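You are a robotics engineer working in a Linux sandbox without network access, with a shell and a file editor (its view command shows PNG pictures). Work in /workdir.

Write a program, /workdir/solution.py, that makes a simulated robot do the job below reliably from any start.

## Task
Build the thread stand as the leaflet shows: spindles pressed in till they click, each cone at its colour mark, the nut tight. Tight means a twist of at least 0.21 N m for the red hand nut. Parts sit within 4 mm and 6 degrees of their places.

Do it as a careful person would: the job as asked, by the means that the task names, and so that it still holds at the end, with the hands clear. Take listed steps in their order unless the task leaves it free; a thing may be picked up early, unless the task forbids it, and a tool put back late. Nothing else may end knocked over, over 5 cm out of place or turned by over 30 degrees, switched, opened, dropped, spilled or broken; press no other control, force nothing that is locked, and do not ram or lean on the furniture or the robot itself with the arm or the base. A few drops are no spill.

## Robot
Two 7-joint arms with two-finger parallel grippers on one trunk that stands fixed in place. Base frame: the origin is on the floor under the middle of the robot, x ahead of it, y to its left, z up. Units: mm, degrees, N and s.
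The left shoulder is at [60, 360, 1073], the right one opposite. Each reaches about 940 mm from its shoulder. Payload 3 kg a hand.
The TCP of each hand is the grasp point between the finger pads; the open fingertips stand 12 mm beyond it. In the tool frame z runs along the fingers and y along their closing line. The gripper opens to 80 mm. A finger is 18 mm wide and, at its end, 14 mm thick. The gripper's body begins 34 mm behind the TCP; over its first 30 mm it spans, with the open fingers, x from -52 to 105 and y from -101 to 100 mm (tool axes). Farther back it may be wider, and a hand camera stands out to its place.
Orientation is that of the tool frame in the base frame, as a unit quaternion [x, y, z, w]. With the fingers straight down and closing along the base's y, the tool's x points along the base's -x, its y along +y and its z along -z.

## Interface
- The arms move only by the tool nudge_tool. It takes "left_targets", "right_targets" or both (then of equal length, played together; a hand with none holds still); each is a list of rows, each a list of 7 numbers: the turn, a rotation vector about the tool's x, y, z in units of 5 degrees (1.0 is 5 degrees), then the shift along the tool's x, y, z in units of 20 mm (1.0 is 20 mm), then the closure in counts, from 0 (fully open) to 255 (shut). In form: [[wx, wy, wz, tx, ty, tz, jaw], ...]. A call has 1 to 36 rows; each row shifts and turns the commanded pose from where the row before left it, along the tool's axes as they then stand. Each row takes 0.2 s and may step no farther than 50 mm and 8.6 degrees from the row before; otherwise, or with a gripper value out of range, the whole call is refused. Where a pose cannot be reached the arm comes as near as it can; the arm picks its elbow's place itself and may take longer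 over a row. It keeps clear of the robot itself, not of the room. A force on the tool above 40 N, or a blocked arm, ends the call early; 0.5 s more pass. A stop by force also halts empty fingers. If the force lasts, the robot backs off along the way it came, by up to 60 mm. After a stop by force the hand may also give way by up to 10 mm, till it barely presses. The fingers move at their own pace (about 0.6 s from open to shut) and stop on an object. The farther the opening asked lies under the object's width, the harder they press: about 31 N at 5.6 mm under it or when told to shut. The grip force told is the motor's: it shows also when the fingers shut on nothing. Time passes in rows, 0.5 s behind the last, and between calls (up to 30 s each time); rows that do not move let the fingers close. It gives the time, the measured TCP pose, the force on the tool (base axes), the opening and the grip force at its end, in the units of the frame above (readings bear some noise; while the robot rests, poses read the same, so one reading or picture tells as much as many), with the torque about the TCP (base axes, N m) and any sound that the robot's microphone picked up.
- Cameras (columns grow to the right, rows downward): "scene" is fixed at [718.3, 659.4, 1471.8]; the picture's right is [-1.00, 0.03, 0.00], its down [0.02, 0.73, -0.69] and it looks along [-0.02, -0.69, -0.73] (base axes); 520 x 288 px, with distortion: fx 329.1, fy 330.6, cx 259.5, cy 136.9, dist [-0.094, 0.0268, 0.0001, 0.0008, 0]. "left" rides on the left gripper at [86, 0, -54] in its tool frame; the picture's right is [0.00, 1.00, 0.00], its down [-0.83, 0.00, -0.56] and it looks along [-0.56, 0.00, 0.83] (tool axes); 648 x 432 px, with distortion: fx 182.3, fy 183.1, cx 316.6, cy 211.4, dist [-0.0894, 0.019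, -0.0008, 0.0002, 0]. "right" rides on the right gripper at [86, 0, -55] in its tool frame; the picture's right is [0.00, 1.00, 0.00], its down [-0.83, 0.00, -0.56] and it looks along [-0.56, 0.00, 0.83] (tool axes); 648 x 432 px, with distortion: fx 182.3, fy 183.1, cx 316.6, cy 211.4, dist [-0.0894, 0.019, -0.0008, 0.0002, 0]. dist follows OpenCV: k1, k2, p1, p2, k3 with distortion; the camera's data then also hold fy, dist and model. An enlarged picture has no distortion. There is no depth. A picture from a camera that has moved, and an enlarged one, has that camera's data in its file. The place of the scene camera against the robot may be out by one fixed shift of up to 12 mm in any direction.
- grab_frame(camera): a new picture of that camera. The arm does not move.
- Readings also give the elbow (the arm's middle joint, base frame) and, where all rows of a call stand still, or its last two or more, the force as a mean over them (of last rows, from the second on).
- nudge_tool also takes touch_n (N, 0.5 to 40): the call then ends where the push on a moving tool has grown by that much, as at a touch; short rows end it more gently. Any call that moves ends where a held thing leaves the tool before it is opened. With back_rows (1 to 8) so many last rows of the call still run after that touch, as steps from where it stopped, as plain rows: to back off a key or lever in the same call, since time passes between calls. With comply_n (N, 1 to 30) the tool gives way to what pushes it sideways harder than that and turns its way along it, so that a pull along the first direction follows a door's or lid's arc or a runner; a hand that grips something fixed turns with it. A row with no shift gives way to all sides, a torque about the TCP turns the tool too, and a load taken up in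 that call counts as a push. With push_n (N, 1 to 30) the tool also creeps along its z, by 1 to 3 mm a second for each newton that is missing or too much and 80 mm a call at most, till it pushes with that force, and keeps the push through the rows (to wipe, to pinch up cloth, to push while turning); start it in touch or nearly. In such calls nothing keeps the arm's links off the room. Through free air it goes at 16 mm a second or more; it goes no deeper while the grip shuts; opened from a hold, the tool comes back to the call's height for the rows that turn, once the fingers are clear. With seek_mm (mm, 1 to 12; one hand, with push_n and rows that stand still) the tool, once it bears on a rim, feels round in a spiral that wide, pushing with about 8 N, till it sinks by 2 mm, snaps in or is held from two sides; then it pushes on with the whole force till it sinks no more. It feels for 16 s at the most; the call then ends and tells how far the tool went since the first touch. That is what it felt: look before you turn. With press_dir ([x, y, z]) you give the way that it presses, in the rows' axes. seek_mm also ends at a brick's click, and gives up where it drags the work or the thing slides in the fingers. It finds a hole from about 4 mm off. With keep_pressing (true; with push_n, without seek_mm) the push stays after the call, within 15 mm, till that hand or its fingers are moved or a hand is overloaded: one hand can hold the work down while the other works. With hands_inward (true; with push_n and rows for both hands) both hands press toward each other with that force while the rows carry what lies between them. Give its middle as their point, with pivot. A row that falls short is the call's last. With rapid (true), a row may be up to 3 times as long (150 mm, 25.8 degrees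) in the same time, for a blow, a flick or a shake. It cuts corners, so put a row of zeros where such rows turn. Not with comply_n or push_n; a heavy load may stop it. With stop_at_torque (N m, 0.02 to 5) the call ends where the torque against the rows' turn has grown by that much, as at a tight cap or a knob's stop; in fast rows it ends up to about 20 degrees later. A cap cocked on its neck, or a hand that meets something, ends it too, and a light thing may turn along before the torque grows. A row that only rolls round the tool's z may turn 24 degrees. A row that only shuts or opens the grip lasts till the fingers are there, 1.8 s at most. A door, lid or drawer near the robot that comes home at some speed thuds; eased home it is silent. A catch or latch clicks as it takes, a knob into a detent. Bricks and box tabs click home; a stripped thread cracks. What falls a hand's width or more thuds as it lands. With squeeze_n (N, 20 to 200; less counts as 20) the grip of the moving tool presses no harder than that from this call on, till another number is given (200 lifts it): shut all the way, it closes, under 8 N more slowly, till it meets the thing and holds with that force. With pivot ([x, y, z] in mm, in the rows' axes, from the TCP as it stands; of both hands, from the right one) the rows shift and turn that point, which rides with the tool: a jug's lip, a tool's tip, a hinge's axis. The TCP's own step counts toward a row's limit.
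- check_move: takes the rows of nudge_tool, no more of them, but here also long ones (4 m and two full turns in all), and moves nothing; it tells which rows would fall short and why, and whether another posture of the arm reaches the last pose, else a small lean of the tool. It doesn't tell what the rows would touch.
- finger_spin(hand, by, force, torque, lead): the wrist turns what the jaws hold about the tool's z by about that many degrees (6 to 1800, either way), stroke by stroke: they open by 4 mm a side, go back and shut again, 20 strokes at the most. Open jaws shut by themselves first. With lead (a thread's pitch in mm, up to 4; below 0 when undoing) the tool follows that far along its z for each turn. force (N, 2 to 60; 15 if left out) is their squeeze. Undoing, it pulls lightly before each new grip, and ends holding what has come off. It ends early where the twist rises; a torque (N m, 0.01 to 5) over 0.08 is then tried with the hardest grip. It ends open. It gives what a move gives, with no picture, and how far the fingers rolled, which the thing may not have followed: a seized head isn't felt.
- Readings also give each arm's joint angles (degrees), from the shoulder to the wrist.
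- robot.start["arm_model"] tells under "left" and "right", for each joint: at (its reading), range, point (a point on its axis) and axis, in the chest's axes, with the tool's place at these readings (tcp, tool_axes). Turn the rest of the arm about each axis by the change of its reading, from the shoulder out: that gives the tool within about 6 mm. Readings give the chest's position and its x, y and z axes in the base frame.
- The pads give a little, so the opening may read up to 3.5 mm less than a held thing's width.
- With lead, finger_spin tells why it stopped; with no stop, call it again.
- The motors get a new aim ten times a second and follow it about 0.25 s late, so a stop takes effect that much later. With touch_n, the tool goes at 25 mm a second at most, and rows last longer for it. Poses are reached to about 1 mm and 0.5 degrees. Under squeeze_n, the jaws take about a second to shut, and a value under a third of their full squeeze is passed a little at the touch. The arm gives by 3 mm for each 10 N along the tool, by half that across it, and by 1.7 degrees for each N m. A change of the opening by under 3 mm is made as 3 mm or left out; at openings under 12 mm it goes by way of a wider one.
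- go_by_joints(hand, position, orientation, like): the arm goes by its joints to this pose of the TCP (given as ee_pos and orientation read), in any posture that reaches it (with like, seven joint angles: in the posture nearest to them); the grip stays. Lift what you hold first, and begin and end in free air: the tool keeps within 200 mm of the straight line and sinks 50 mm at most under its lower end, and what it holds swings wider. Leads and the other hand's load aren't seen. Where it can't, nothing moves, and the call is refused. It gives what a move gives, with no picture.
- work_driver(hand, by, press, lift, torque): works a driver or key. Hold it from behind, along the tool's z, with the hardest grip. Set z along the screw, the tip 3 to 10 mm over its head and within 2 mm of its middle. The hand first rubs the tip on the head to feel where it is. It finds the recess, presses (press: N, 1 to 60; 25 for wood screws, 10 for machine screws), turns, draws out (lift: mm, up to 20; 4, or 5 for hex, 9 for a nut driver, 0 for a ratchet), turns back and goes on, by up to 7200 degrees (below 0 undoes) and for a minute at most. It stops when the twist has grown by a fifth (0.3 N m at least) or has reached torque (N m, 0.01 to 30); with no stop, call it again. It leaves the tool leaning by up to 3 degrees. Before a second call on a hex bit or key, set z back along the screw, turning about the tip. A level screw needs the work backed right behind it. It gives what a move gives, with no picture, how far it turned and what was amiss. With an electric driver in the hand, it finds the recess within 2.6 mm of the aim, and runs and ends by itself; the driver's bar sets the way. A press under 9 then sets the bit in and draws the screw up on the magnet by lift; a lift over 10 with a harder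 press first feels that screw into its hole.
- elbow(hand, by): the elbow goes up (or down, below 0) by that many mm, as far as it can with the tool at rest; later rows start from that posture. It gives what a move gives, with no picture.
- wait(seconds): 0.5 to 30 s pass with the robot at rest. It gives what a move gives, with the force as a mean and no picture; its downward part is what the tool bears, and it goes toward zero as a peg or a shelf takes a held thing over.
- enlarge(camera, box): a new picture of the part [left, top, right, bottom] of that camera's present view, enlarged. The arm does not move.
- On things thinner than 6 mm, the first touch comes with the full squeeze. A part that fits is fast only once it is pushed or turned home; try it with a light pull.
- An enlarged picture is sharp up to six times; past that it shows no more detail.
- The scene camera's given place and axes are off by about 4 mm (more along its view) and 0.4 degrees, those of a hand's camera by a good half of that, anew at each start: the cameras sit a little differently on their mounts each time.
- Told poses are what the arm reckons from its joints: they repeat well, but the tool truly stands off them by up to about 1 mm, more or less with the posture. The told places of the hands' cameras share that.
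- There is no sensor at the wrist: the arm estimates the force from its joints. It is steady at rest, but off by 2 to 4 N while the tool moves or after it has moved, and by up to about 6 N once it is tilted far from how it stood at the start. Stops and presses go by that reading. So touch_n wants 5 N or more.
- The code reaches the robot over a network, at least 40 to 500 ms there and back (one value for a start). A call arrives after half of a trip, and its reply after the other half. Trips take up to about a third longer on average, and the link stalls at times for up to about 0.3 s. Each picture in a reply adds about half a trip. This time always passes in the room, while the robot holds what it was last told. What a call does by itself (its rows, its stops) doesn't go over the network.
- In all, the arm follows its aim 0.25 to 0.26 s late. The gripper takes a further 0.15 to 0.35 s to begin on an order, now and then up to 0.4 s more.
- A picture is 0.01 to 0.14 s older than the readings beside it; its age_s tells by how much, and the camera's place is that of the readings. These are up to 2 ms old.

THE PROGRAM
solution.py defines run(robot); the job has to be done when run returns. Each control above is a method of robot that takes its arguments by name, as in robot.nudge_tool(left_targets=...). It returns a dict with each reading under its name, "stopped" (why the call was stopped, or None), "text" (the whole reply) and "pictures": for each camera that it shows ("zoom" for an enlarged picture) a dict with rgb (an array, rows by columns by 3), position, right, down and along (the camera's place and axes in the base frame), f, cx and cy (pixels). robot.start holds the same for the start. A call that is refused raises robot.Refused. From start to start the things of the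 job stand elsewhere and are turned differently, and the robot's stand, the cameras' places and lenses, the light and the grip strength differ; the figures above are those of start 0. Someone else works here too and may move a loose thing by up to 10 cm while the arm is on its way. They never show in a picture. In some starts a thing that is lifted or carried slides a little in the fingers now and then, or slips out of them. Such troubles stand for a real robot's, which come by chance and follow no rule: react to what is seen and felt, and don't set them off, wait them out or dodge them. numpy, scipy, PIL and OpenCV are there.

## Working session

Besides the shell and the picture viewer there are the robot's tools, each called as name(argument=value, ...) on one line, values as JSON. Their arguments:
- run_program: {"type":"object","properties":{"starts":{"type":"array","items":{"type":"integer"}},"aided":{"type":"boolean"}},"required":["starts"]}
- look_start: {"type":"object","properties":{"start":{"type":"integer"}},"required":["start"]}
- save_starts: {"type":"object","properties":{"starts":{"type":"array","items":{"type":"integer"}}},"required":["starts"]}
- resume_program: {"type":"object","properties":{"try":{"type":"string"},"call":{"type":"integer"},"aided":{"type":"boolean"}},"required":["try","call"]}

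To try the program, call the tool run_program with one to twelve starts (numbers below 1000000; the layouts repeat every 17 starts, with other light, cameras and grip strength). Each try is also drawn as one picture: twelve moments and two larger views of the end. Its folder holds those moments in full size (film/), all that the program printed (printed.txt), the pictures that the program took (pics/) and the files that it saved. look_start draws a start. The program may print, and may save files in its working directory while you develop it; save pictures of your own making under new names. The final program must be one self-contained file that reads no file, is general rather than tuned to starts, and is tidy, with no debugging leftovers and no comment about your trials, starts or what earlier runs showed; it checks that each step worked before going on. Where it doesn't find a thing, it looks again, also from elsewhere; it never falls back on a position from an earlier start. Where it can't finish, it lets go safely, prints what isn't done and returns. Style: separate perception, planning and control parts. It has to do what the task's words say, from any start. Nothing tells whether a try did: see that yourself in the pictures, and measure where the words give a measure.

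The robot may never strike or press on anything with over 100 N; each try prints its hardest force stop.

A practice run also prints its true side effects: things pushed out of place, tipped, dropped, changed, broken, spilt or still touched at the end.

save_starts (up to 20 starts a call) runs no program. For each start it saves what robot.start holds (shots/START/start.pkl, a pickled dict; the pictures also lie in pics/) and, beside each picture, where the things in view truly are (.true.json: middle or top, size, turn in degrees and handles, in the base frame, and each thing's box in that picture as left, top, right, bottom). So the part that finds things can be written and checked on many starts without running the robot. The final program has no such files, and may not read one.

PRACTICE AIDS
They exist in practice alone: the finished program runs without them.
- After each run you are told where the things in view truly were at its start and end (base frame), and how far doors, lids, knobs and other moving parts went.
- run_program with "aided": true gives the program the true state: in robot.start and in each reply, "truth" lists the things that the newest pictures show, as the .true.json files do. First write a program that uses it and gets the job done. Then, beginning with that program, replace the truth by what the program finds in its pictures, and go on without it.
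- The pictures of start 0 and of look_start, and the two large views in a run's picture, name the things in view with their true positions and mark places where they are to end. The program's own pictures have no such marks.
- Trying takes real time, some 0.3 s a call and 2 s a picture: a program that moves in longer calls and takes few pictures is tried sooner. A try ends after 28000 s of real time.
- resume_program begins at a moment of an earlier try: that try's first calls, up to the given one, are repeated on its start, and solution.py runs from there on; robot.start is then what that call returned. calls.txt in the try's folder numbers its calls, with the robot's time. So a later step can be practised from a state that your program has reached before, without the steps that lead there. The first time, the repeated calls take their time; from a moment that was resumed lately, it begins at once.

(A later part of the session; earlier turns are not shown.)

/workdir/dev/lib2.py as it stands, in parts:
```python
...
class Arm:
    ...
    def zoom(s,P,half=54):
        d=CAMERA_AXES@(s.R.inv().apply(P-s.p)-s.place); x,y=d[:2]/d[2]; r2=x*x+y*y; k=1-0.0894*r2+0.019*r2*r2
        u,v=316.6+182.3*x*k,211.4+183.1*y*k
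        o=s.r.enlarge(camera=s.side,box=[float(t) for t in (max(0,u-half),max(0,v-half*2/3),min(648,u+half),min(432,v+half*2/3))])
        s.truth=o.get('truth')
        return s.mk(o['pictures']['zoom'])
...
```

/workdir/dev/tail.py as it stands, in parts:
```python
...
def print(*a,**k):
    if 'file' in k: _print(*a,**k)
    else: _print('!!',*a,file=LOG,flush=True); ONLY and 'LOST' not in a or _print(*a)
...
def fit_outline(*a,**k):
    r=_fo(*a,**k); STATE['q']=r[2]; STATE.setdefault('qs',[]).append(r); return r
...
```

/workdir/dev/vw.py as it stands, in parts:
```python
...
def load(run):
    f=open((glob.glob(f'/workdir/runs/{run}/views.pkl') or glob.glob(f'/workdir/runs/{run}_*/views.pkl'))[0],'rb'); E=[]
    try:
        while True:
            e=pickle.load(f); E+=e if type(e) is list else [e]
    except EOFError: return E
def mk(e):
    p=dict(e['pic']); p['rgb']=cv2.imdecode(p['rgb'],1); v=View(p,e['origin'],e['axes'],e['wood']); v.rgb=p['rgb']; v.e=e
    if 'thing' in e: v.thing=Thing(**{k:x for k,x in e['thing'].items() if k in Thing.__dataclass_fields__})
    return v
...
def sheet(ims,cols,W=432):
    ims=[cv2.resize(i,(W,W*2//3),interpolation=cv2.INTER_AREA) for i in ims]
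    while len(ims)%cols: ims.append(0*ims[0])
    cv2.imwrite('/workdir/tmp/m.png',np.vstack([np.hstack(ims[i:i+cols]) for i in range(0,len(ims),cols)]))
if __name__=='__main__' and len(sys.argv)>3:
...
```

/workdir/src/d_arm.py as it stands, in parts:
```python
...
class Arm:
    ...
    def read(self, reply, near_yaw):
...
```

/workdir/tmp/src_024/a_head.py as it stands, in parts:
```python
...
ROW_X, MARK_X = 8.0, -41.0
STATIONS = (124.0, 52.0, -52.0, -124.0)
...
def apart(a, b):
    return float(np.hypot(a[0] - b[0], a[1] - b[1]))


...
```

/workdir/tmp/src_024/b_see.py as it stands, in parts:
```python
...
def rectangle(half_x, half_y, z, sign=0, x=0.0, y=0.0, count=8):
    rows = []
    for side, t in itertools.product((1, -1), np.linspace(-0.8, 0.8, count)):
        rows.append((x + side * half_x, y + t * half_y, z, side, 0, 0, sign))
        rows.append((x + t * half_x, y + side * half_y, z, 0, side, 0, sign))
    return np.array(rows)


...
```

```bash
cd /workdir && ls runs/027_start5/film runs/027_start5/pics | tail -32 | tr '\n' ' '; python3 - <<'EOF'
import glob,cv2,numpy as np
ims=[]
for n in (1,2,4,5,6,8,11,13,14):
    fs=sorted(glob.glob(f'/workdir/runs/027_start{n}/pics/*zoom.png'))[-4:]
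    t=[cv2.imread(f) for f in fs]
    if n==1: print([x.shape for x in t])
    a=cv2.resize(t[0],(600,240))[:,:510]; b=cv2.resize(t[1],(600,240)); c=cv2.resize(t[2],(600,360))[:,:510]; d=cv2.resize(t[3],(600,360))
    im=np.vstack([np.hstack([a,b]),np.hstack([c,d])])[30:430,200:900]
    cv2.putText(im,str(n),(5,25),0,1,(0,255,255),2); ims.append(cv2.resize(im,(630,360),interpolation=cv2.INTER_AREA))
cv2.imwrite('/workdir/tmp/m.png',np.vstack([np.hstack(ims[i:i+3]) for i in (0,3,6)]))
EOF
```

```text
068_zoom.json 068_zoom.png 070_zoom.json 070_zoom.png 071_zoom.json 071_zoom.png 075_right.json 075_right.png 076_zoom.json 076_zoom.png 088_zoom.json 088_zoom.png 089_zoom.json 089_zoom.png 090_zoom.json 090_zoom.png 091_zoom.json 091_zoom.png 095_right.json 095_right.png 096_zoom.json 096_zoom.png 107_zoom.json 107_zoom.png 108_zoom.json 108_zoom.png 109_zoom.json 109_zoom.png 110_zoom.json 110_zoom.png 111_scene.json 111_scene.png [(289, 520, 3), (289, 520, 3), (289, 520, 3), (289, 520, 3)]
```

View /workdir/tmp/m.png

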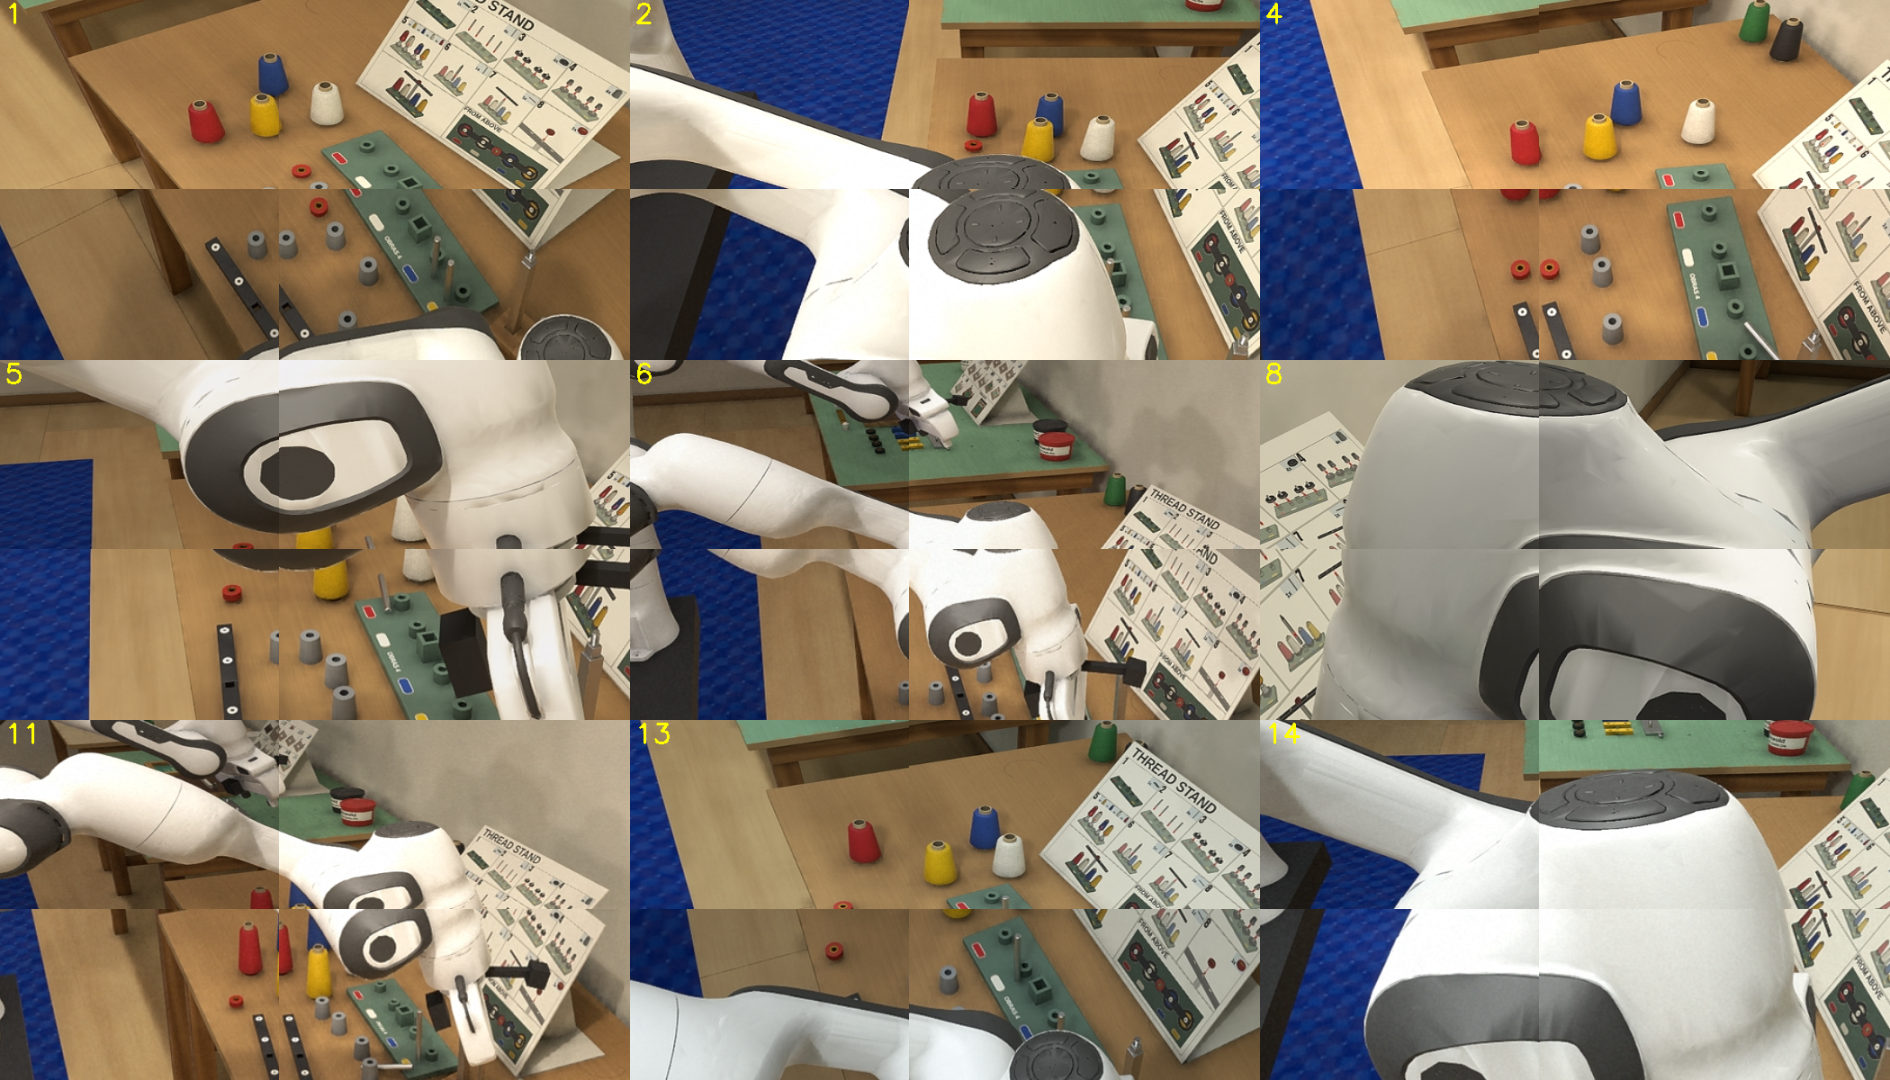

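```bash
cd /workdir && cat dev/vw.py | head -40; cat > tmp/t_basez.py <<'EOF'
import sys; sys.argv=['x']
exec(open('/workdir/dev/vw.py').read())
import glob
R={}
for d in sorted(glob.glob('/workdir/runs/025*')):
    V=load(d.split('/')[-1]); W=[v for v in V[:8] if 'dist' in v['pic'] and v['pic']['dist'] is not None and np.any(v['wood'])]
    for w in W[:3]:
        v=mk(w); t=[t for t in w['truth'] if 'base' in t['name']]
        if not t: continue
        t=t[0]; p=np.array([*t['centre'][:2],740.])
        for z in (10,12,14,16,18):
            for nm,o in (('rim',rectangle(55.0,160.0,z,count=20)),('marks',np.vstack([rectangle(6.5,16.0,z,0,MARK_X,y,4) for y in STATIONS]))):
                pl,yaw,q=fit_outline(v,o,p,t['yaw']+90,5.0,3.0); R.setdefault((nm,z),[]).append((q,apart(pl,p)))
for k in sorted(R): print(k,np.mean(R[k],0).round(2))
EOF
python3 tmp/t_basez.py
```

```text
import glob,pickle,time,sys,os
exec(''.join(open(f'/workdir/src/{n}.py').read() for n in ('a_head','b_see')))
np.set_printoptions(precision=2,suppress=True,linewidth=220)
def load(run):
    f=open((glob.glob(f'/workdir/runs/{run}/views.pkl') or glob.glob(f'/workdir/runs/{run}_*/views.pkl'))[0],'rb'); E=[]
    try:
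        while True:
            e=pickle.load(f); E+=e if type(e) is list else [e]
    except EOFError: return E
def mk(e):
    p=dict(e['pic']); p['rgb']=cv2.imdecode(p['rgb'],1); v=View(p,e['origin'],e['axes'],e['wood']); v.rgb=p['rgb']; v.e=e
    if 'thing' in e: v.thing=Thing(**{k:x for k,x in e['thing'].items() if k in Thing.__dataclass_fields__})
    return v
def draw(v,outline=None,place=None,yaw=0,label=''):
    im=v.rgb[:,:,::-1].copy()
    if outline is not None:
        for u,w in v.project(turned(outline[:,:3],yaw)+place): cv2.circle(im,(int(u*8),int(w*8)),8,(0,0,255),-1,cv2.LINE_AA,3)
    cv2.putText(im,label,(3,16),0,0.6,(0,255,255),1); return im
def sheet(ims,cols,W=432):
    ims=[cv2.resize(i,(W,W*2//3),interpolation=cv2.INTER_AREA) for i in ims]
    while len(ims)%cols: ims.append(0*ims[0])
    cv2.imwrite('/workdir/tmp/m.png',np.vstack([np.hstack(ims[i:i+cols]) for i in range(0,len(ims),cols)]))
if __name__=='__main__' and len(sys.argv)>3:
    E=load(sys.argv[1]); ims=[]
    for i in sys.argv[3:]:
        v=mk(E[int(i)])
        if os.environ.get('O') and hasattr(v,'thing'):
            t=v.thing; p,y,q=fit_outline(v,OUTLINES[t.kind],t.place,t.yaw,6,3 if t.kind in('bar','mast') else 0); ims.append(draw(v,OUTLINES[t.kind],p,y,'%s q%.2f'%(i,q)))
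        else: ims.append(draw(v,label=i))
    sheet(ims,int(sys.argv[2]),int(os.environ.get('W',432)))
('marks', 10) [0.78 5.14]
('marks', 12) [0.78 3.88]
('marks', 14) [0.78 2.79]
('marks', 16) [0.78 2.18]
('marks', 18) [0.78 2.23]
('rim', 10) [0.78 3.69]
('rim', 12) [0.79 2.76]
('rim', 14) [0.79 2.17]
('rim', 16) [0.79 2.38]
('rim', 18) [0.78 3.47]
```

```bash
cd /workdir && ls && wc -l src/*.py dev/tail.py && cat dev/mk.sh && cat dev/ed.py && cat dev/d.sh
```

```text
__pycache__
dev
pics
runs
shots
solution.py
src
start0
tmp
  149 src/a_head.py
  472 src/b_see.py
  485 src/c_plan.py
  138 src/d_arm.py
  483 src/e_job.py
  135 dev/tail.py
 1862 total
#!/bin/bash
# usage: mk.sh [RESUME=path] [ONLY=list] [EXTRA=file]   (env)
cd /workdir
cat src/a_head.py src/b_see.py src/c_plan.py src/d_arm.py src/e_job.py > solution.py
if [ -z "$FINAL" ]; then
cat dev/tail.py >> solution.py
echo "RESUME='${RESUME}'; ONLY=[${ONLY}]" >> solution.py
[ -n "$EXTRA" ] && cat $EXTRA >> solution.py
fi
python3 -m py_compile solution.py
def sub(f,a,b,n=1):
    s=open(f).read(); assert s.count(a)>=1,(f,a); open(f,'w').write(s.replace(a,b) if n==0 else s.replace(a,b,n))
def cut(f,a,b,new=''):
    """replace from the start of a up to (not including) b; returns the old text"""
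    s=open(f).read(); i=s.index(a); j=s.index(b,i+1) if b else len(s); open(f,'w').write(s[:i]+new+s[j:]); return s[i:j]
A,B,C,D,E,T=(*('/workdir/src/%s.py'%n for n in ('a_head','b_see','c_plan','d_arm','e_job')),'/workdir/dev/tail.py')
#!/bin/bash
python3 /workdir/dev/dg.py "$@" | grep -v "d None q 0.[1234]" | sed -E 's/np.float64\(([-0-9]+)[.0-9]*\)/\1/g' | cut -c1-190 | uniq
```

```bash
cd /workdir && cat src/a_head.py
```

```text
"""Builds the thread stand: spindles, plates, holders, cones, mast, guide bar and hand nut.

The hands lean outward, camera on the far side, which gives them the reach for the stand.
A hand's pose is the array (x, y, z, yaw, lean); a thing's place is the middle of its foot.
"""
import copy
import itertools
import re
from dataclasses import dataclass

import cv2
import numpy as np
from scipy.spatial.transform import Rotation

# ------------------------------------------------------------------ the kit (mm)
TABLE = 740.0
WORK_AREA = (510.0, 1010.0, -560.0, 520.0)
BASE_TOP, BOSS_TOP, SOCKET_TOP = 12.0, 32.0, 44.0
ROW_X, MARK_X = 8.0, -41.0
STATIONS = (124.0, 52.0, -52.0, -124.0)
COLOURS = ("red", "white", "blue", "yellow")
RACK_FLOOR, RACK_PITCH = 5.0, 45.0
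SPINDLE_LOOSE, SPINDLE_HOME, MAST_HOME = 23.0, 16.0, 16.0
MAST_SHOULDER, MAST_TENON, BAR_SEAT = 189.0, 200.0, 190.0
THREAD_PITCH, TIGHT = 1.25, 0.21
HEIGHT = {"plate": 10.0, "holder": 34.0, "cone": 108.0, "nut": 16.0, "bar": 12.0,
          "spindle": 100.0, "mast": 213.0, "rack": 25.0,
          "fallen spindle": 10.0, "fallen holder": 32.0, "fallen cone": 54.0, "fallen mast": 16.0}
COUNT = {"spindle": 4, "plate": 4, "holder": 4, "cone": 4, "mast": 1, "bar": 1, "nut": 1}

# Things are stacks of upright rounded prisms: x, y, half length, half width, radius, top.
SHAPES = {
    "plate": [(0, 0, 0, 0, 28, 10)],
    "holder": [(0, 0, 0, 0, 15, 34)],
    "cone": [(0, 0, 0, 0, 27, 35), (0, 0, 0, 0, 24, 70), (0, 0, 0, 0, 20.5, 98),
             (0, 0, 0, 0, 10, 108)],
    "nut": [(0, 0, 0, 0, 15, 16)],
    "bar": [(0, 0, 11, 140, 0, 13)],
    "spindle": [(0, 0, 0, 0, 5, 100)],
    "mast": [(0, 0, 8, 8, 0, MAST_SHOULDER), (0, 0, 5.5, 5.5, 0, MAST_TENON), (0, 0, 0, 0, 4, 213)],
    "rack": [(0, 0, 31, 115, 0, HEIGHT["rack"])],
    "base": [(0, 0, 55, 160, 0, BASE_TOP), (ROW_X, 0, 13.5, 13.5, 0, SOCKET_TOP),
             *((ROW_X, y, 0, 0, 12, BOSS_TOP) for y in STATIONS)],
    "leaflet": [(150 + low / 4, 0, 150 - low / 4, 220, 0, high)
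                for low, high in itertools.pairwise((0, 20, 50, 90, 140, 200, 280, 400))],
    "fallen spindle": [(0, 0, 50, 5, 0, 10)],
    "fallen holder": [(0, 0, 17, 16, 0, 32)],
    "fallen cone": [(-36, 0, 18, 27, 0, 53), (0, 0, 18, 23.5, 0, 47), (36, 0, 18, 20, 0, 40)],
    "fallen mast": [(0, 0, 107, 8, 0, 16)],
}

# Parts that can fall over: the radius at the foot, and the degrees by which the side tapers.
# A fallen part's place is under its middle; its yaw and slope lead from its foot to its top.
TAPERS = {"spindle": (5.0, 0.0), "holder": (16.5, 5.2), "cone": (27.0, 5.5), "mast": (8.0, 0.0)}

# ------------------------------------------------------------------ the hand (tool frame, mm)
CAMERA_PLACE = np.array([85.5, 0.0, -54.3])
CAMERA_AXES = np.array([[0.0, 1.0, 0.0], [-0.8269, 0.0, -0.5624], [-0.5624, 0.0, 0.8269]])
FINGERTIP_DROP, LOWEST_TCP, WRIST_TO_TCP = 14.7, 16.0, 300.0
UP = np.array([0.0, 0.0, 1.0])


@dataclass(eq=False)
class Thing:
    kind: str
    place: np.ndarray
    yaw: float = 0.0
    colour: str = ""
    slope: float = 0.0

    @property
    def name(self):
        return f"{self.colour} {self.kind}".strip()

    @property
    def part(self):
        return self.kind.split()[-1]

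    def point(self, x=0.0, y=0.0, z=0.0):
        return self.place + turned((x, y, z + self.slope * x), self.yaw)


def radius_at(kind, height):
    radius, taper = TAPERS[kind]
    return radius - height * np.sin(np.radians(taper))


def heading(yaw):
    return np.array([np.cos(np.radians(yaw)), np.sin(np.radians(yaw)), 0.0])


def turned(points, yaw):
    return Rotation.from_euler("z", yaw, degrees=True).apply(points)


def bearing(vector):
    return np.degrees(np.arctan2(vector[..., 1], vector[..., 0]))


def wrap(angle, period=360.0):
    return (angle + period / 2) % period - period / 2


def apart(a, b):
    return float(np.hypot(a[0] - b[0], a[1] - b[1]))


def around(place, reach):
    return (max(place[0] - reach, WORK_AREA[0]), min(place[0] + reach, WORK_AREA[1]),
            max(place[1] - reach, WORK_AREA[2]), min(place[1] + reach, WORK_AREA[3]))


def within(place, area):
    return area[0] < place[0] < area[1] and area[2] < place[1] < area[3]


def attitude(poses):
    yaw, lean = np.asarray(poses)[..., 3], np.asarray(poses)[..., 4]
    return Rotation.from_euler("ZYX", np.stack([yaw, -lean, 180 + 0 * yaw], -1), degrees=True)


def shifted(pose, shift):
    return pose + np.r_[shift, 0.0, 0.0]


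def prisms(things, swell=0.0):
    """Rows of x, y, yaw, half length, half width, radius and top, in the base frame."""
    return np.array([(*thing.point(x, y)[:2], thing.yaw, length, width, radius + swell,
                      thing.place[2] + top)
                     for thing in things
                     for x, y, length, width, radius, top in SHAPES[thing.kind]]).reshape(-1, 7)


def underside(kind):
    """Points over the underside of a thing, from the middle of its foot."""
    def span(middle, half):
        return middle + np.linspace(-half, half, int(half / 7) + 2)

    return np.array([point for x, y, length, width, radius, _ in SHAPES[kind]
                     for point in itertools.product(span(x, length + radius), span(y, width + radius), [0.0])])


def side_distance(points, prism):
    x, y, yaw, length, width, radius, _ = prism
    offset = points[..., :2] - (x, y)
    along, across = (np.abs(offset @ heading(yaw + turn)[:2]) for turn in (0, 90))
    return np.hypot(np.maximum(along - length, 0), np.maximum(across - width, 0)) - radius
```

```bash
cd /workdir && sed -n 1,420p src/b_see.py
```

```text
# ================================================================== perception
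def step_up(value, width=0.05):
    return 0.5 + 0.5 * np.tanh(value / (2 * width))


def near_hue(tones, a, b, spread_a, spread_b):
    return np.exp(-((tones[..., 1] - a) / spread_a) ** 2 - ((tones[..., 2] - b) / spread_b) ** 2)


# Tones are log brightness, log red/green and log green/blue, each less that of the table top.
SHADES = {
    "wood": lambda t: near_hue(t, 0.01, 0.02, 0.09, 0.16),
    "grey": lambda t: near_hue(t, -0.21, -0.34, 0.11, 0.14),
    "green": lambda t: near_hue(t, -0.41, -0.24, 0.11, 0.14),
    "red": lambda t: step_up(t[..., 1] - 0.28),
    "blue": lambda t: step_up(-0.62 - t[..., 2]),
    "yellow": lambda t: step_up(t[..., 2] - 0.28) * step_up(0.25 - t[..., 1]),
    "white": lambda t: near_hue(t, -0.19, -0.28, 0.12, 0.16) * step_up(t[..., 0] - 0.05),
    "black": lambda t: SHADES["grey"](t) * step_up(-0.05 - t[..., 0]),
    "light": lambda t: near_hue(t, -0.19, -0.31, 0.12, 0.16) * step_up(t[..., 0] + 0.2),
    "metal": lambda t: near_hue(t, -0.19, -0.31, 0.14, 0.18) * step_up(t[..., 0] + 0.45),
    "paper": lambda t: step_up(-0.12 - t[..., 2]),
    "bright": lambda t: np.clip(t[..., 0], -1.0, 0.6),
}


class View:
    """One picture, with the means to look up points of the room in it."""

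    def __init__(self, picture, origin, axes, wood=0.0):
        self.origin, self.axes = np.asarray(origin, float), axes
        self.focal = np.array([picture["f"], picture.get("fy", picture["f"])])
        self.middle = np.array([picture["cx"], picture["cy"]])
        self.dist = picture.get("dist")
        logs = np.log(cv2.GaussianBlur(picture["rgb"].astype(np.float32), (0, 0), 0.6) + 4)
        tones = np.dstack([logs.mean(2), logs[..., 0] - logs[..., 1], logs[..., 1] - logs[..., 2]])
        self.tones = (tones - wood).astype(np.float32)

    def project(self, points):
        local = (np.asarray(points, float) - self.origin) @ self.axes.T
        x, y = (local[..., i] / np.maximum(local[..., 2], 1.0) for i in (0, 1))
        if self.dist is not None:
            k1, k2, p1, p2 = self.dist[:4]
            r2 = x * x + y * y
            k = 1 + k1 * r2 + k2 * r2 * r2
            x, y = (x * k + 2 * p1 * x * y + p2 * (r2 + 2 * x * x),
                    y * k + 2 * p2 * x * y + p1 * (r2 + 2 * y * y))
        return np.stack([x, y], -1) * self.focal + self.middle

    def sample(self, points):
        pixels = np.clip(self.project(points), -9999, 9999).astype(np.float32)
        tones = cv2.remap(self.tones, pixels.reshape(-1, pixels.shape[-2], 2), None,
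                          cv2.INTER_LINEAR, borderMode=cv2.BORDER_REPLICATE)
        return tones.reshape(*pixels.shape[:-1], 3)

    def shows(self, points, slope=1.25):
        """Whether the points are in the picture, above the hand's body and not too far aside."""
        local = (np.asarray(points, float) - self.origin) @ self.axes.T
        pixels, size = self.project(points), np.array(self.tones.shape[1::-1])
        inside = ((pixels > 2) & (pixels < size - 3)).all(-1)
        return inside & (local[..., 1] < 0.72 * local[..., 2]) & (
            np.hypot(local[..., 0], local[..., 1]) < slope * local[..., 2])

    def beside_fingers(self, points):
        """Whether the points are off the parts of the picture that the wide open fingers take up."""
        local = (points - self.origin) @ self.axes.T
        return (local[..., 1] < 0.22 * local[..., 2]) | (np.abs(local[..., 0]) < 0.33 * local[..., 2])

    def pixel_size(self, point):
        return float((point - self.origin) @ self.axes[2] / self.focal[0])


def level_grid(area, height, pitch):
    xs, ys = np.arange(area[0], area[1], pitch), np.arange(area[2], area[3], pitch)
    return np.stack(np.meshgrid(xs, ys, [height], indexing="ij"), -1)[:, :, 0]


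def table_tone(view):
    points = level_grid((540, 900, view.origin[1] - 250, view.origin[1] + 250), TABLE, 5.0)
    return np.median(view.sample(points)[view.shows(points)], axis=0)


def find_mount(picture, opening):
    """The camera's true place and axes in the tool frame, from the seams of the finger pads."""
    t, points, normals = np.linspace(-5.5, 5.5, 12), [], []
    for side in (1, -1):
        points += [(8.35, side * (opening / 2 + 9.9), s + 2.5) for s in t]
        points += [(s, side * (opening / 2 + 8.42), -5.7) for s in t]
        normals += [(0, side, 0)] * 2 * len(t)
    points, normals = np.array(points), np.array(normals)
    view, best = View(picture, np.zeros(3), CAMERA_AXES), np.zeros(4)
    for span, count, gap in ((9.0, 19, 1.0), (1.2, 7, 0.5), (0.4, 5, 0.3), (0.15, 5, 0.25)):
        shifts = np.linspace(-span, span, count)
        rolls = np.linspace(-span, span, 5) * 0.6 if span < 2 else [0.0]
        grid = best + np.array(list(itertools.product(shifts, shifts, shifts, rolls)))
        unroll = Rotation.from_rotvec(-np.radians(grid[:, 3:]) * CAMERA_AXES[2]).as_matrix()
        seen = np.einsum("gij,gnj->gni", unroll,
                         points - CAMERA_PLACE - (grid[:, :3] @ CAMERA_AXES)[:, None])
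        rise = (view.sample(seen + gap * normals) - view.sample(seen - gap * normals))[..., 0]
        scores = (np.minimum(rise, 0.8) if gap > 0.4 else rise).mean(1)
        best = grid[scores.argmax()]
    if scores.max() < 0.4:
        return None
    roll = Rotation.from_rotvec(np.radians(best[3]) * CAMERA_AXES[2])
    return CAMERA_PLACE + best[:3] @ CAMERA_AXES, roll.apply(CAMERA_AXES)


# An outline is an array of rows: point, normal, and the sign of the step in brightness
# along the normal (0 where any change of tone will do).
def circle(radius, z, sign=0, x=0.0, y=0.0, count=40):
    normals = heading_fan(count)
    return np.c_[normals * radius + (x, y, z), normals, np.full(count, sign)]


def heading_fan(count):
    angles = np.arange(count) * 2 * np.pi / count
    return np.c_[np.cos(angles), np.sin(angles), np.zeros(count)]


def rectangle(half_x, half_y, z, sign=0, x=0.0, y=0.0, count=8):
    rows = []
    for side, t in itertools.product((1, -1), np.linspace(-0.8, 0.8, count)):
        rows.append((x + side * half_x, y + t * half_y, z, side, 0, 0, sign))
        rows.append((x + t * half_x, y + side * half_y, z, 0, side, 0, sign))
    return np.array(rows)


def flanks(kind, start, end, count, radius=None):
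    """Both sides of a fallen part, between two distances from its foot."""
    return np.array([(s - HEIGHT[kind] / 2, side * (radius or radius_at(kind, s)), radius_at(kind, s),
                      0, side, 0, 0) for s in np.linspace(start, end, count) for side in (1, -1)])


def rim(kind, s, start, end, count):
    """A line across a fallen part at a distance s from its foot, on both sides of its axis."""
    return np.array([(s - HEIGHT[kind] / 2, side * y, radius_at(kind, s), 1, 0, 0, 0)
                     for y in np.linspace(start, end, count) for side in (1, -1)])


def hidden(points, origin, solids):
    """Which points have one of the prisms between them and the camera."""
    blocked, sight = np.zeros(len(points), bool), origin - points
    for prism, part in itertools.product(solids, (0.3, 0.65, 1.0)):
        climb = np.clip(part * (prism[6] - points[:, 2]) / sight[:, 2], 0, 1)
        blocked |= (climb > 0.004) & (side_distance(points + climb[:, None] * sight, prism) < 1e-9)
    return blocked


MAST_OUTLINE = np.vstack([rectangle(8.0, 8.0, MAST_SHOULDER), rectangle(5.5, 5.5, MAST_TENON),
                          circle(2.6, 213.0, count=24)])
EYELETS = np.vstack([circle(7.0, 12.0, -1, 0.0, y, 16) for y in STATIONS])
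OUTLINES = {
    "plate": circle(27.7, 10.0, count=60),
    "holder": np.vstack([circle(13.4, 34.0), circle(5.6, 34.0, 1)]),
    "cone": np.vstack([circle(10.15, 108.0), circle(8.2, 108.0, 1)]),
    "nut": np.vstack([circle(14.8, 16.0), circle(7.5, 16.0), circle(4.5, 16.0, 1)]),
    "seated holder": circle(16.5, 0.0),
    "spindle": np.vstack([circle(5.0, 99.1), circle(4.02, 100.0)]),
    "spindle foot": circle(5.0, 1.0)[np.r_[-9:10]],
    "mast": MAST_OUTLINE,
    "mast foot": np.array([*((8, y, 0, 1, 0, 0, 0) for y in np.linspace(-6, 6, 12)),
                           *((8, 8 * side, z, 0, side, 0, 0) for side in (1, -1)
                             for z in range(3, 40, 6))]),
    "bar": np.vstack([rectangle(11.0, 140.0, 12.0, count=16), rectangle(5.9, 5.9, 12.0, count=4),
                      EYELETS]),
    "base": np.vstack([rectangle(55.0, 160.0, BASE_TOP, count=20),
                       *(rectangle(6.5, 16.0, BASE_TOP, 0, MARK_X, y, 4) for y in STATIONS)]),
    "boss": np.vstack([circle(11.55, BOSS_TOP), circle(6.45, BOSS_TOP), circle(5.1, BOSS_TOP - 1.3, 1)]),
    "socket": np.vstack([rectangle(14.0, 14.0, SOCKET_TOP), rectangle(8.5, 8.5, SOCKET_TOP - 2, 1)]),
    "fallen spindle": np.vstack([flanks("spindle", 3, 97, 20), rim("spindle", 0, 0.4, 3.2, 5),
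                                 rim("spindle", 100, 0.4, 3.2, 5)]),
    "fallen holder": np.vstack([flanks("holder", 3, 31, 14), rim("holder", 0, 1, 14, 7),
                                rim("holder", 34, 1, 11, 7)]),
    "fallen cone": np.vstack([flanks("cone", 6, 92, 20), flanks("cone", 100, 106, 4, 10.0),
                              rim("cone", 0, 2, 23, 6), rim("cone", 108, 1, 8, 4)]),
    "fallen mast": np.vstack([flanks("mast", 4, 185, 20), flanks("mast", 191, 198, 4, 5.5),
                              flanks("mast", 202, 211, 4, 4.0), rim("mast", 0, 0.5, 6.5, 5)]),
}


def edge_strength(view, points, normals, signs, gap):
    change = view.sample(points + gap * normals) - view.sample(points - gap * normals)
    any_change = np.sqrt(change[..., 0] ** 2 + 4 * (change[..., 1:] ** 2).sum(-1))
    strength = np.where(signs == 0, any_change, signs * change[..., 0])
    return strength / (np.abs(strength) + 0.15)


def fit_outline(view, outline, place, yaw=0.0, reach=4.0, turn=0.0, rise=0.0):
    """Slides an outline over a view: within reach sideways, turn in yaw and rise in height.

    Returns the place, the yaw and how well edges of the picture bear the outline out (0 to 1).
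    """
    outline = outline[view.shows(turned(outline[:, :3], yaw) + place, 2.0)]
    if len(outline) < 12:
        return np.array(place, float), yaw, 0.0
    centre = turned(outline[:, :3].mean(0), yaw) + place
    pixel, sight = view.pixel_size(centre), centre - view.origin
    moves = np.array([[1, 0, 0], [0, 1, 0], sight / sight[2]])
    spans, offset = np.array([reach, reach, rise, turn], float), np.zeros(4)
    count = int(np.clip(reach / max(0.7, pixel), 3, 12))
    counts = np.array([count, count, 3, 3])
    while True:
        step = spans / counts
        grid = offset + np.array(list(itertools.product(
            *(np.linspace(-s, s, 2 * n + 1) if s else [0.0] for s, n in zip(spans, counts)))))
        spin = Rotation.from_euler("z", yaw + grid[:, 3:], degrees=True).as_matrix()
        points = outline[:, :3] @ spin.swapaxes(1, 2) + (place + grid[:, :3] @ moves)[:, None]
        scores = edge_strength(view, points, outline[:, 3:6] @ spin.swapaxes(1, 2), outline[:, 6],
                               max(0.8 * step[0], 1.3 * pixel)).mean(1)
        offset = grid[scores.argmax()]
        if step[0] < 0.25 * pixel:
            return place + offset[:3] @ moves, yaw + offset[3], float(scores.max())
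        spans, counts = step * (1.2, 1.2, 1.5, 1.5), np.array([3, 3, 3, 3])


# A pattern is a list of rings: height, inner radius, outer radius, shade, weight.
def cone_pattern(colour):
    return [(8, 20, 24, colour, 0.25), (40, 17, 20, colour, 0.25), (70, 15, 17, colour, 0.2),
            (98, 12, 15, colour, 0.3), (108, 0, 6, colour, -0.3), (2, 31, 35, colour, -0.2),
            (98, 21, 25, colour, -0.2)]


PATTERNS = {
    "plate": [(10, 9, 25, "black", 1.0), (10, 32, 37, "grey", -0.7), (10, 32, 37, "wood", 0.2)],
    "holder": [(34, 7.5, 11.5, "light", 0.6), (34, 7.5, 11.5, "bright", 0.35),
               (34, 0, 3.5, "bright", -0.35), (34, 16, 20, "light", -0.4),
               (34, 16, 20, "black", -0.1), (0, 0, 12, "wood", -0.4), (0, 22, 30, "green", -0.5)],
    "nut": [(16, 9, 13, "red", 1.0), (16, 0, 5, "red", -0.3), (8, 21, 27, "red", -1.5),
            (8, 21, 27, "grey", -0.5), (8, 21, 27, "green", -1.0)],
    "spindle": [(100, 0, 3.2, "light", 1.1), (100, 8, 12, "grey", -1.5),
                (100, 8, 12, "green", -1.0)],
    **{colour: cone_pattern(colour) for colour in COLOURS},
}


def spot(view, pattern, foot, area, pitch=1.5, least=0.4, spacing=20.0):
    """Places in an area where a round thing standing at height foot fits the picture, best first."""
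    margin = pitch * np.ceil(40 / pitch)
    area = np.array(area) + (-margin, margin, -margin, margin)
    total, planes = 0.0, {}
    for z, inner, outer, shade, weight in pattern:
        if z not in planes:
            planes[z] = view.sample(level_grid(area, foot + z, pitch))
        steps = np.arange(-int(outer / pitch), int(outer / pitch) + 1) * pitch
        radius = np.hypot(*np.meshgrid(steps, steps))
        ring = ((radius >= inner) & (radius <= outer)).astype(np.float32)
        total = total + weight * cv2.filter2D(SHADES[shade](planes[z]), -1, ring / ring.sum())
    grid = level_grid(area, foot, pitch)
    total[~(view.shows(grid) & view.shows(grid + max(planes) * UP))] = -1
    edge = int(margin / pitch)
    total, grid = total[edge:-edge, edge:-edge], grid[edge:-edge, edge:-edge]
    found = []
    while total.max() > least and len(found) < 12:
        index = np.unravel_index(total.argmax(), total.shape)
        found.append((grid[index], float(total[index])))
        total[np.hypot(*(grid[..., i] - grid[index][i] for i in (0, 1))) < spacing] = -1
    return found


def spot_oblong(view, shade, half_x, half_y, z, area, pitch=3.0, known=()):
    """The place, yaw and score of the oblong of a shade that fits best.

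    If any things are known, they and the fingers do not count.
    """
    grid = level_grid(area, TABLE + z, pitch)
    cover = (SHADES[shade](view.sample(grid)) * view.shows(grid, 1.8)).astype(np.float32)
    if known:
        points = grid[cover > 0.05]
        cover[cover > 0.05] *= view.beside_fingers(points) & ~hidden(points, view.origin, prisms(known, 4.0))
    steps = np.arange(-int((half_y + 30) / pitch), int((half_y + 30) / pitch) + 1) * pitch
    cells = np.stack(np.meshgrid(steps, steps, indexing="ij"), -1)
    best = (None, 0.0, -1.0)
    for yaw in range(-90, 90, 3):
        outside = np.maximum(np.abs(cells @ heading(yaw)[:2]) - half_x,
                             np.abs(cells @ heading(yaw + 90)[:2]) - half_y)
        body, edge = outside < -1, (outside > 4) & (outside < 14)
        kernel = (body / body.sum() - edge / edge.sum()).astype(np.float32)
        scores = cv2.filter2D(cover, -1, kernel, borderType=cv2.BORDER_CONSTANT)
        if scores.max() > best[2]:
            index = np.unravel_index(scores.argmax(), scores.shape)
            best = (grid[index] - z * UP, float(yaw), float(scores.max()))
    return best


LEAST_SCORE = {"plate": 0.9, "holder": 0.62, "nut": 0.42, "spindle": 0.8, **dict.fromkeys(COLOURS, 0.58)}
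LEAST_QUALITY = {"plate": 0.5, "holder": 0.5, "nut": 0.6, "spindle": 0.5, "cone": 0.64, "base": 0.6}
LEAST_SIGHTING = {"seated holder": 0.55}


def extent(thing, sinks):
    """The points that a view must take in for recognising a thing."""
    points = turned(OUTLINES[thing.kind][:, :3], thing.yaw) + thing.place
    return np.vstack([points - sink * UP for sink in (0, *sinks)])


def thread_colour(view, place):
    """The shade round the tip of a cone; white, which shadows tint, is what is left over."""
    tones = view.sample(circle(14.0, 98.0)[:, :3] + place)
    return next((shade for shade in ("red", "blue", "yellow", "green", "wood")
                 if SHADES[shade](tones).mean() > 0.4), "white")


def recognise(view, thing, reach, sinks=(), behind=(), turn=3.0):
    """The thing as the view shows it within reach of its place, or None.

    It may also stand lower by about one of the sinks, if that fits clearly better.
    Edges that lie behind the given things are left out.
    """
    outline, turn = OUTLINES[thing.kind], turn * (thing.kind in ("bar", "mast"))
    solids = np.vstack([prisms(behind, swell=2.5), prisms([thing] * (thing.kind == "mast"))])
    outline = outline[~hidden(thing.place + turned(outline[:, :3], thing.yaw), view.origin, solids)]
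    level = fit_outline(view, outline, thing.place, thing.yaw, reach, turn)
    fits = [fit_outline(view, outline, thing.place - sink * UP, thing.yaw, reach, turn, 7.0)
            for sink in sinks]
    fits = [fit for fit in fits if abs(fit[0][2] - thing.place[2]) > 2 and fit[2] > level[2] + 0.04]
    place, yaw, quality = max([level, *fits], key=lambda fit: fit[2])
    if quality < LEAST_SIGHTING.get(thing.kind, 0.45) or thing.colour not in ("", thread_colour(view, place)):
        return None
    return Thing(thing.kind, place, yaw, thing.colour)


def spot_fallen(view, kind, colour, area, known):
    """The likeliest place in an area for a part that lies on its side, or None."""
    radius = radius_at(kind, HEIGHT[kind] / 2)
    lookalikes = [thing for thing in known if thing.kind not in ("base", "rack", "plate", "bar", "nut")]
    place, yaw, score = spot_oblong(view, fallen_shade(kind, colour), radius, 0.47 * HEIGHT[kind],
                                    radius, area, 2.0, lookalikes)
    return Thing(f"fallen {kind}", place, wrap(yaw + 90, 180), colour) if score > 0.35 else None


def fallen_shade(kind, colour):
    return "paper" if colour == "white" else colour or "metal"


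def recognise_fallen(view, guess):
    """A fallen part as a close-up from straight above shows it, or None."""
    turns = {"holder": range(0, 360, 15), "spindle": [0]}.get(guess.part, [0, 180])
    place, yaw, quality = max((fit_outline(view, OUTLINES[guess.kind], guess.place, guess.yaw + turn, 9.0, 6.0)
                               for turn in turns), key=lambda fit: fit[2])
    thing = Thing(guess.kind, place, wrap(yaw), guess.colour)
    ridge = [thing.point(along * HEIGHT[thing.part], 0.0, HEIGHT[thing.kind] * 0.8)
             for along in np.linspace(-0.35, 0.35, 15)]
    match = SHADES[fallen_shade(thing.part, thing.colour)](view.sample(ridge)).mean()
    return thing if quality > 0.45 and match > 0.5 else None


def find_round(view, kind, area, foot):
    """The upright parts of a kind in an area, each with a score."""
    found = []
    for colour in COLOURS if kind == "cone" else ("",):
        name = colour or kind
        for place, score in spot(view, PATTERNS[name], foot, area, least=LEAST_SCORE[name]):
            place, _, quality = fit_outline(view, OUTLINES[kind], place)
            if quality >= LEAST_QUALITY[kind]:
                found.append((Thing(kind, place, 0.0, colour), score + quality))
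    return found


def find_bar(view):
    """The bar, as a dark strip that shows at least three of its eyelets."""
    place, yaw, _ = spot_oblong(view, "black", 11.0, 140.0, HEIGHT["bar"], WORK_AREA)
    sides = OUTLINES["bar"][np.abs(OUTLINES["bar"][:, 0]) == 11]
    place, yaw, _ = fit_outline(view, sides, place, yaw, 5.0, 3.0)
    places = place + np.outer(np.arange(-150, 151, 1.5), heading(yaw + 90))
    rims = turned(EYELETS[:, :3], yaw) + places[:, None]
    strength = edge_strength(view, rims, turned(EYELETS[:, 3:6], yaw), EYELETS[:, 6], 2.0)
    support = np.sort((strength * view.shows(rims, 1.8)).reshape(len(places), 4, -1).mean(2))[:, 1]
    if support.max() < 0.55:
        return []
    place, yaw, quality = fit_outline(view, OUTLINES["bar"], places[support.argmax()], yaw, 3.0, 2.0)
    return [(Thing("bar", place, yaw), quality)]


def find_base(view):
    """The base, turned so that its marks lie at MARK_X, and the station of each colour."""
    place, yaw, _ = spot_oblong(view, "green", 55.0, 160.0, BASE_TOP, WORK_AREA)
    place, yaw, quality = max((fit_outline(view, OUTLINES["base"], place, yaw + turn, 5.0, 3.0)
                               for turn in (0, 180)), key=lambda fit: fit[2])
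    base = Thing("base", place, wrap(yaw))
    tones = view.sample([[base.point(MARK_X, station + y, BASE_TOP) for y in (-8, 0, 8)]
                         for station in STATIONS])
    match = {colour: SHADES[colour](tones).mean(1) for colour in COLOURS}
    order = max(itertools.permutations(COLOURS),
                key=lambda order: sum(match[colour][i] for i, colour in enumerate(order)))
    if quality < LEAST_QUALITY["base"] or sum(match[c][i] for i, c in enumerate(order)) < 2.4:
        return None
    return base, dict(zip(order, STATIONS))


def find_leaflet(view):
    """The leaflet, by its foot: a long line with the table before it and paper behind."""
    leaflet, least = None, 0.6
    for yaw in range(-24, 25, 2):
        grid = level_grid((-130, 130, -450, 450), TABLE, 4.0) @ turned(np.eye(3), yaw) + (970, 0, 0)
        paper = SHADES["paper"](view.sample(grid))
        scores = cv2.blur((paper[3:] - paper[:-3]) * view.shows(grid[3:], 2.2), (105, 1))
        if scores.max() > least:
            row, column = np.unravel_index(scores.argmax(), scores.shape)
            leaflet, least = Thing("leaflet", grid[row + 1, column], yaw), scores.max()
    return leaflet


def find_rack(view, spindles):
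    """The rack and the parts in it, from a full row of spindles."""
    for first, last in itertools.combinations(spindles, 2):
        pitch = (last.place - first.place) / 3
        row = [[other for other in spindles if apart(other.place, first.place + i * pitch) < 5]
               for i in range(4)]
        if all(row) and abs(np.linalg.norm(pitch) - RACK_PITCH) < 3:
            yaw = wrap(bearing(pitch) + 90, 180)
            ends = (first.place - pitch, last.place + pitch)
            end = max(ends, key=lambda end: fit_outline(view, MAST_OUTLINE, end, yaw)[2])
            middle = min(row[1][0].place, row[2][0].place, key=lambda place: apart(place, end))
            return (Thing("rack", middle - RACK_FLOOR * UP, yaw),
                    [Thing("mast", end, yaw), *(near[0] for near in row)])
    return None


def find_parts(view, area, fitted):
    """The loose parts in an area, surest first, less those that are only fitted ones seen askew."""
```

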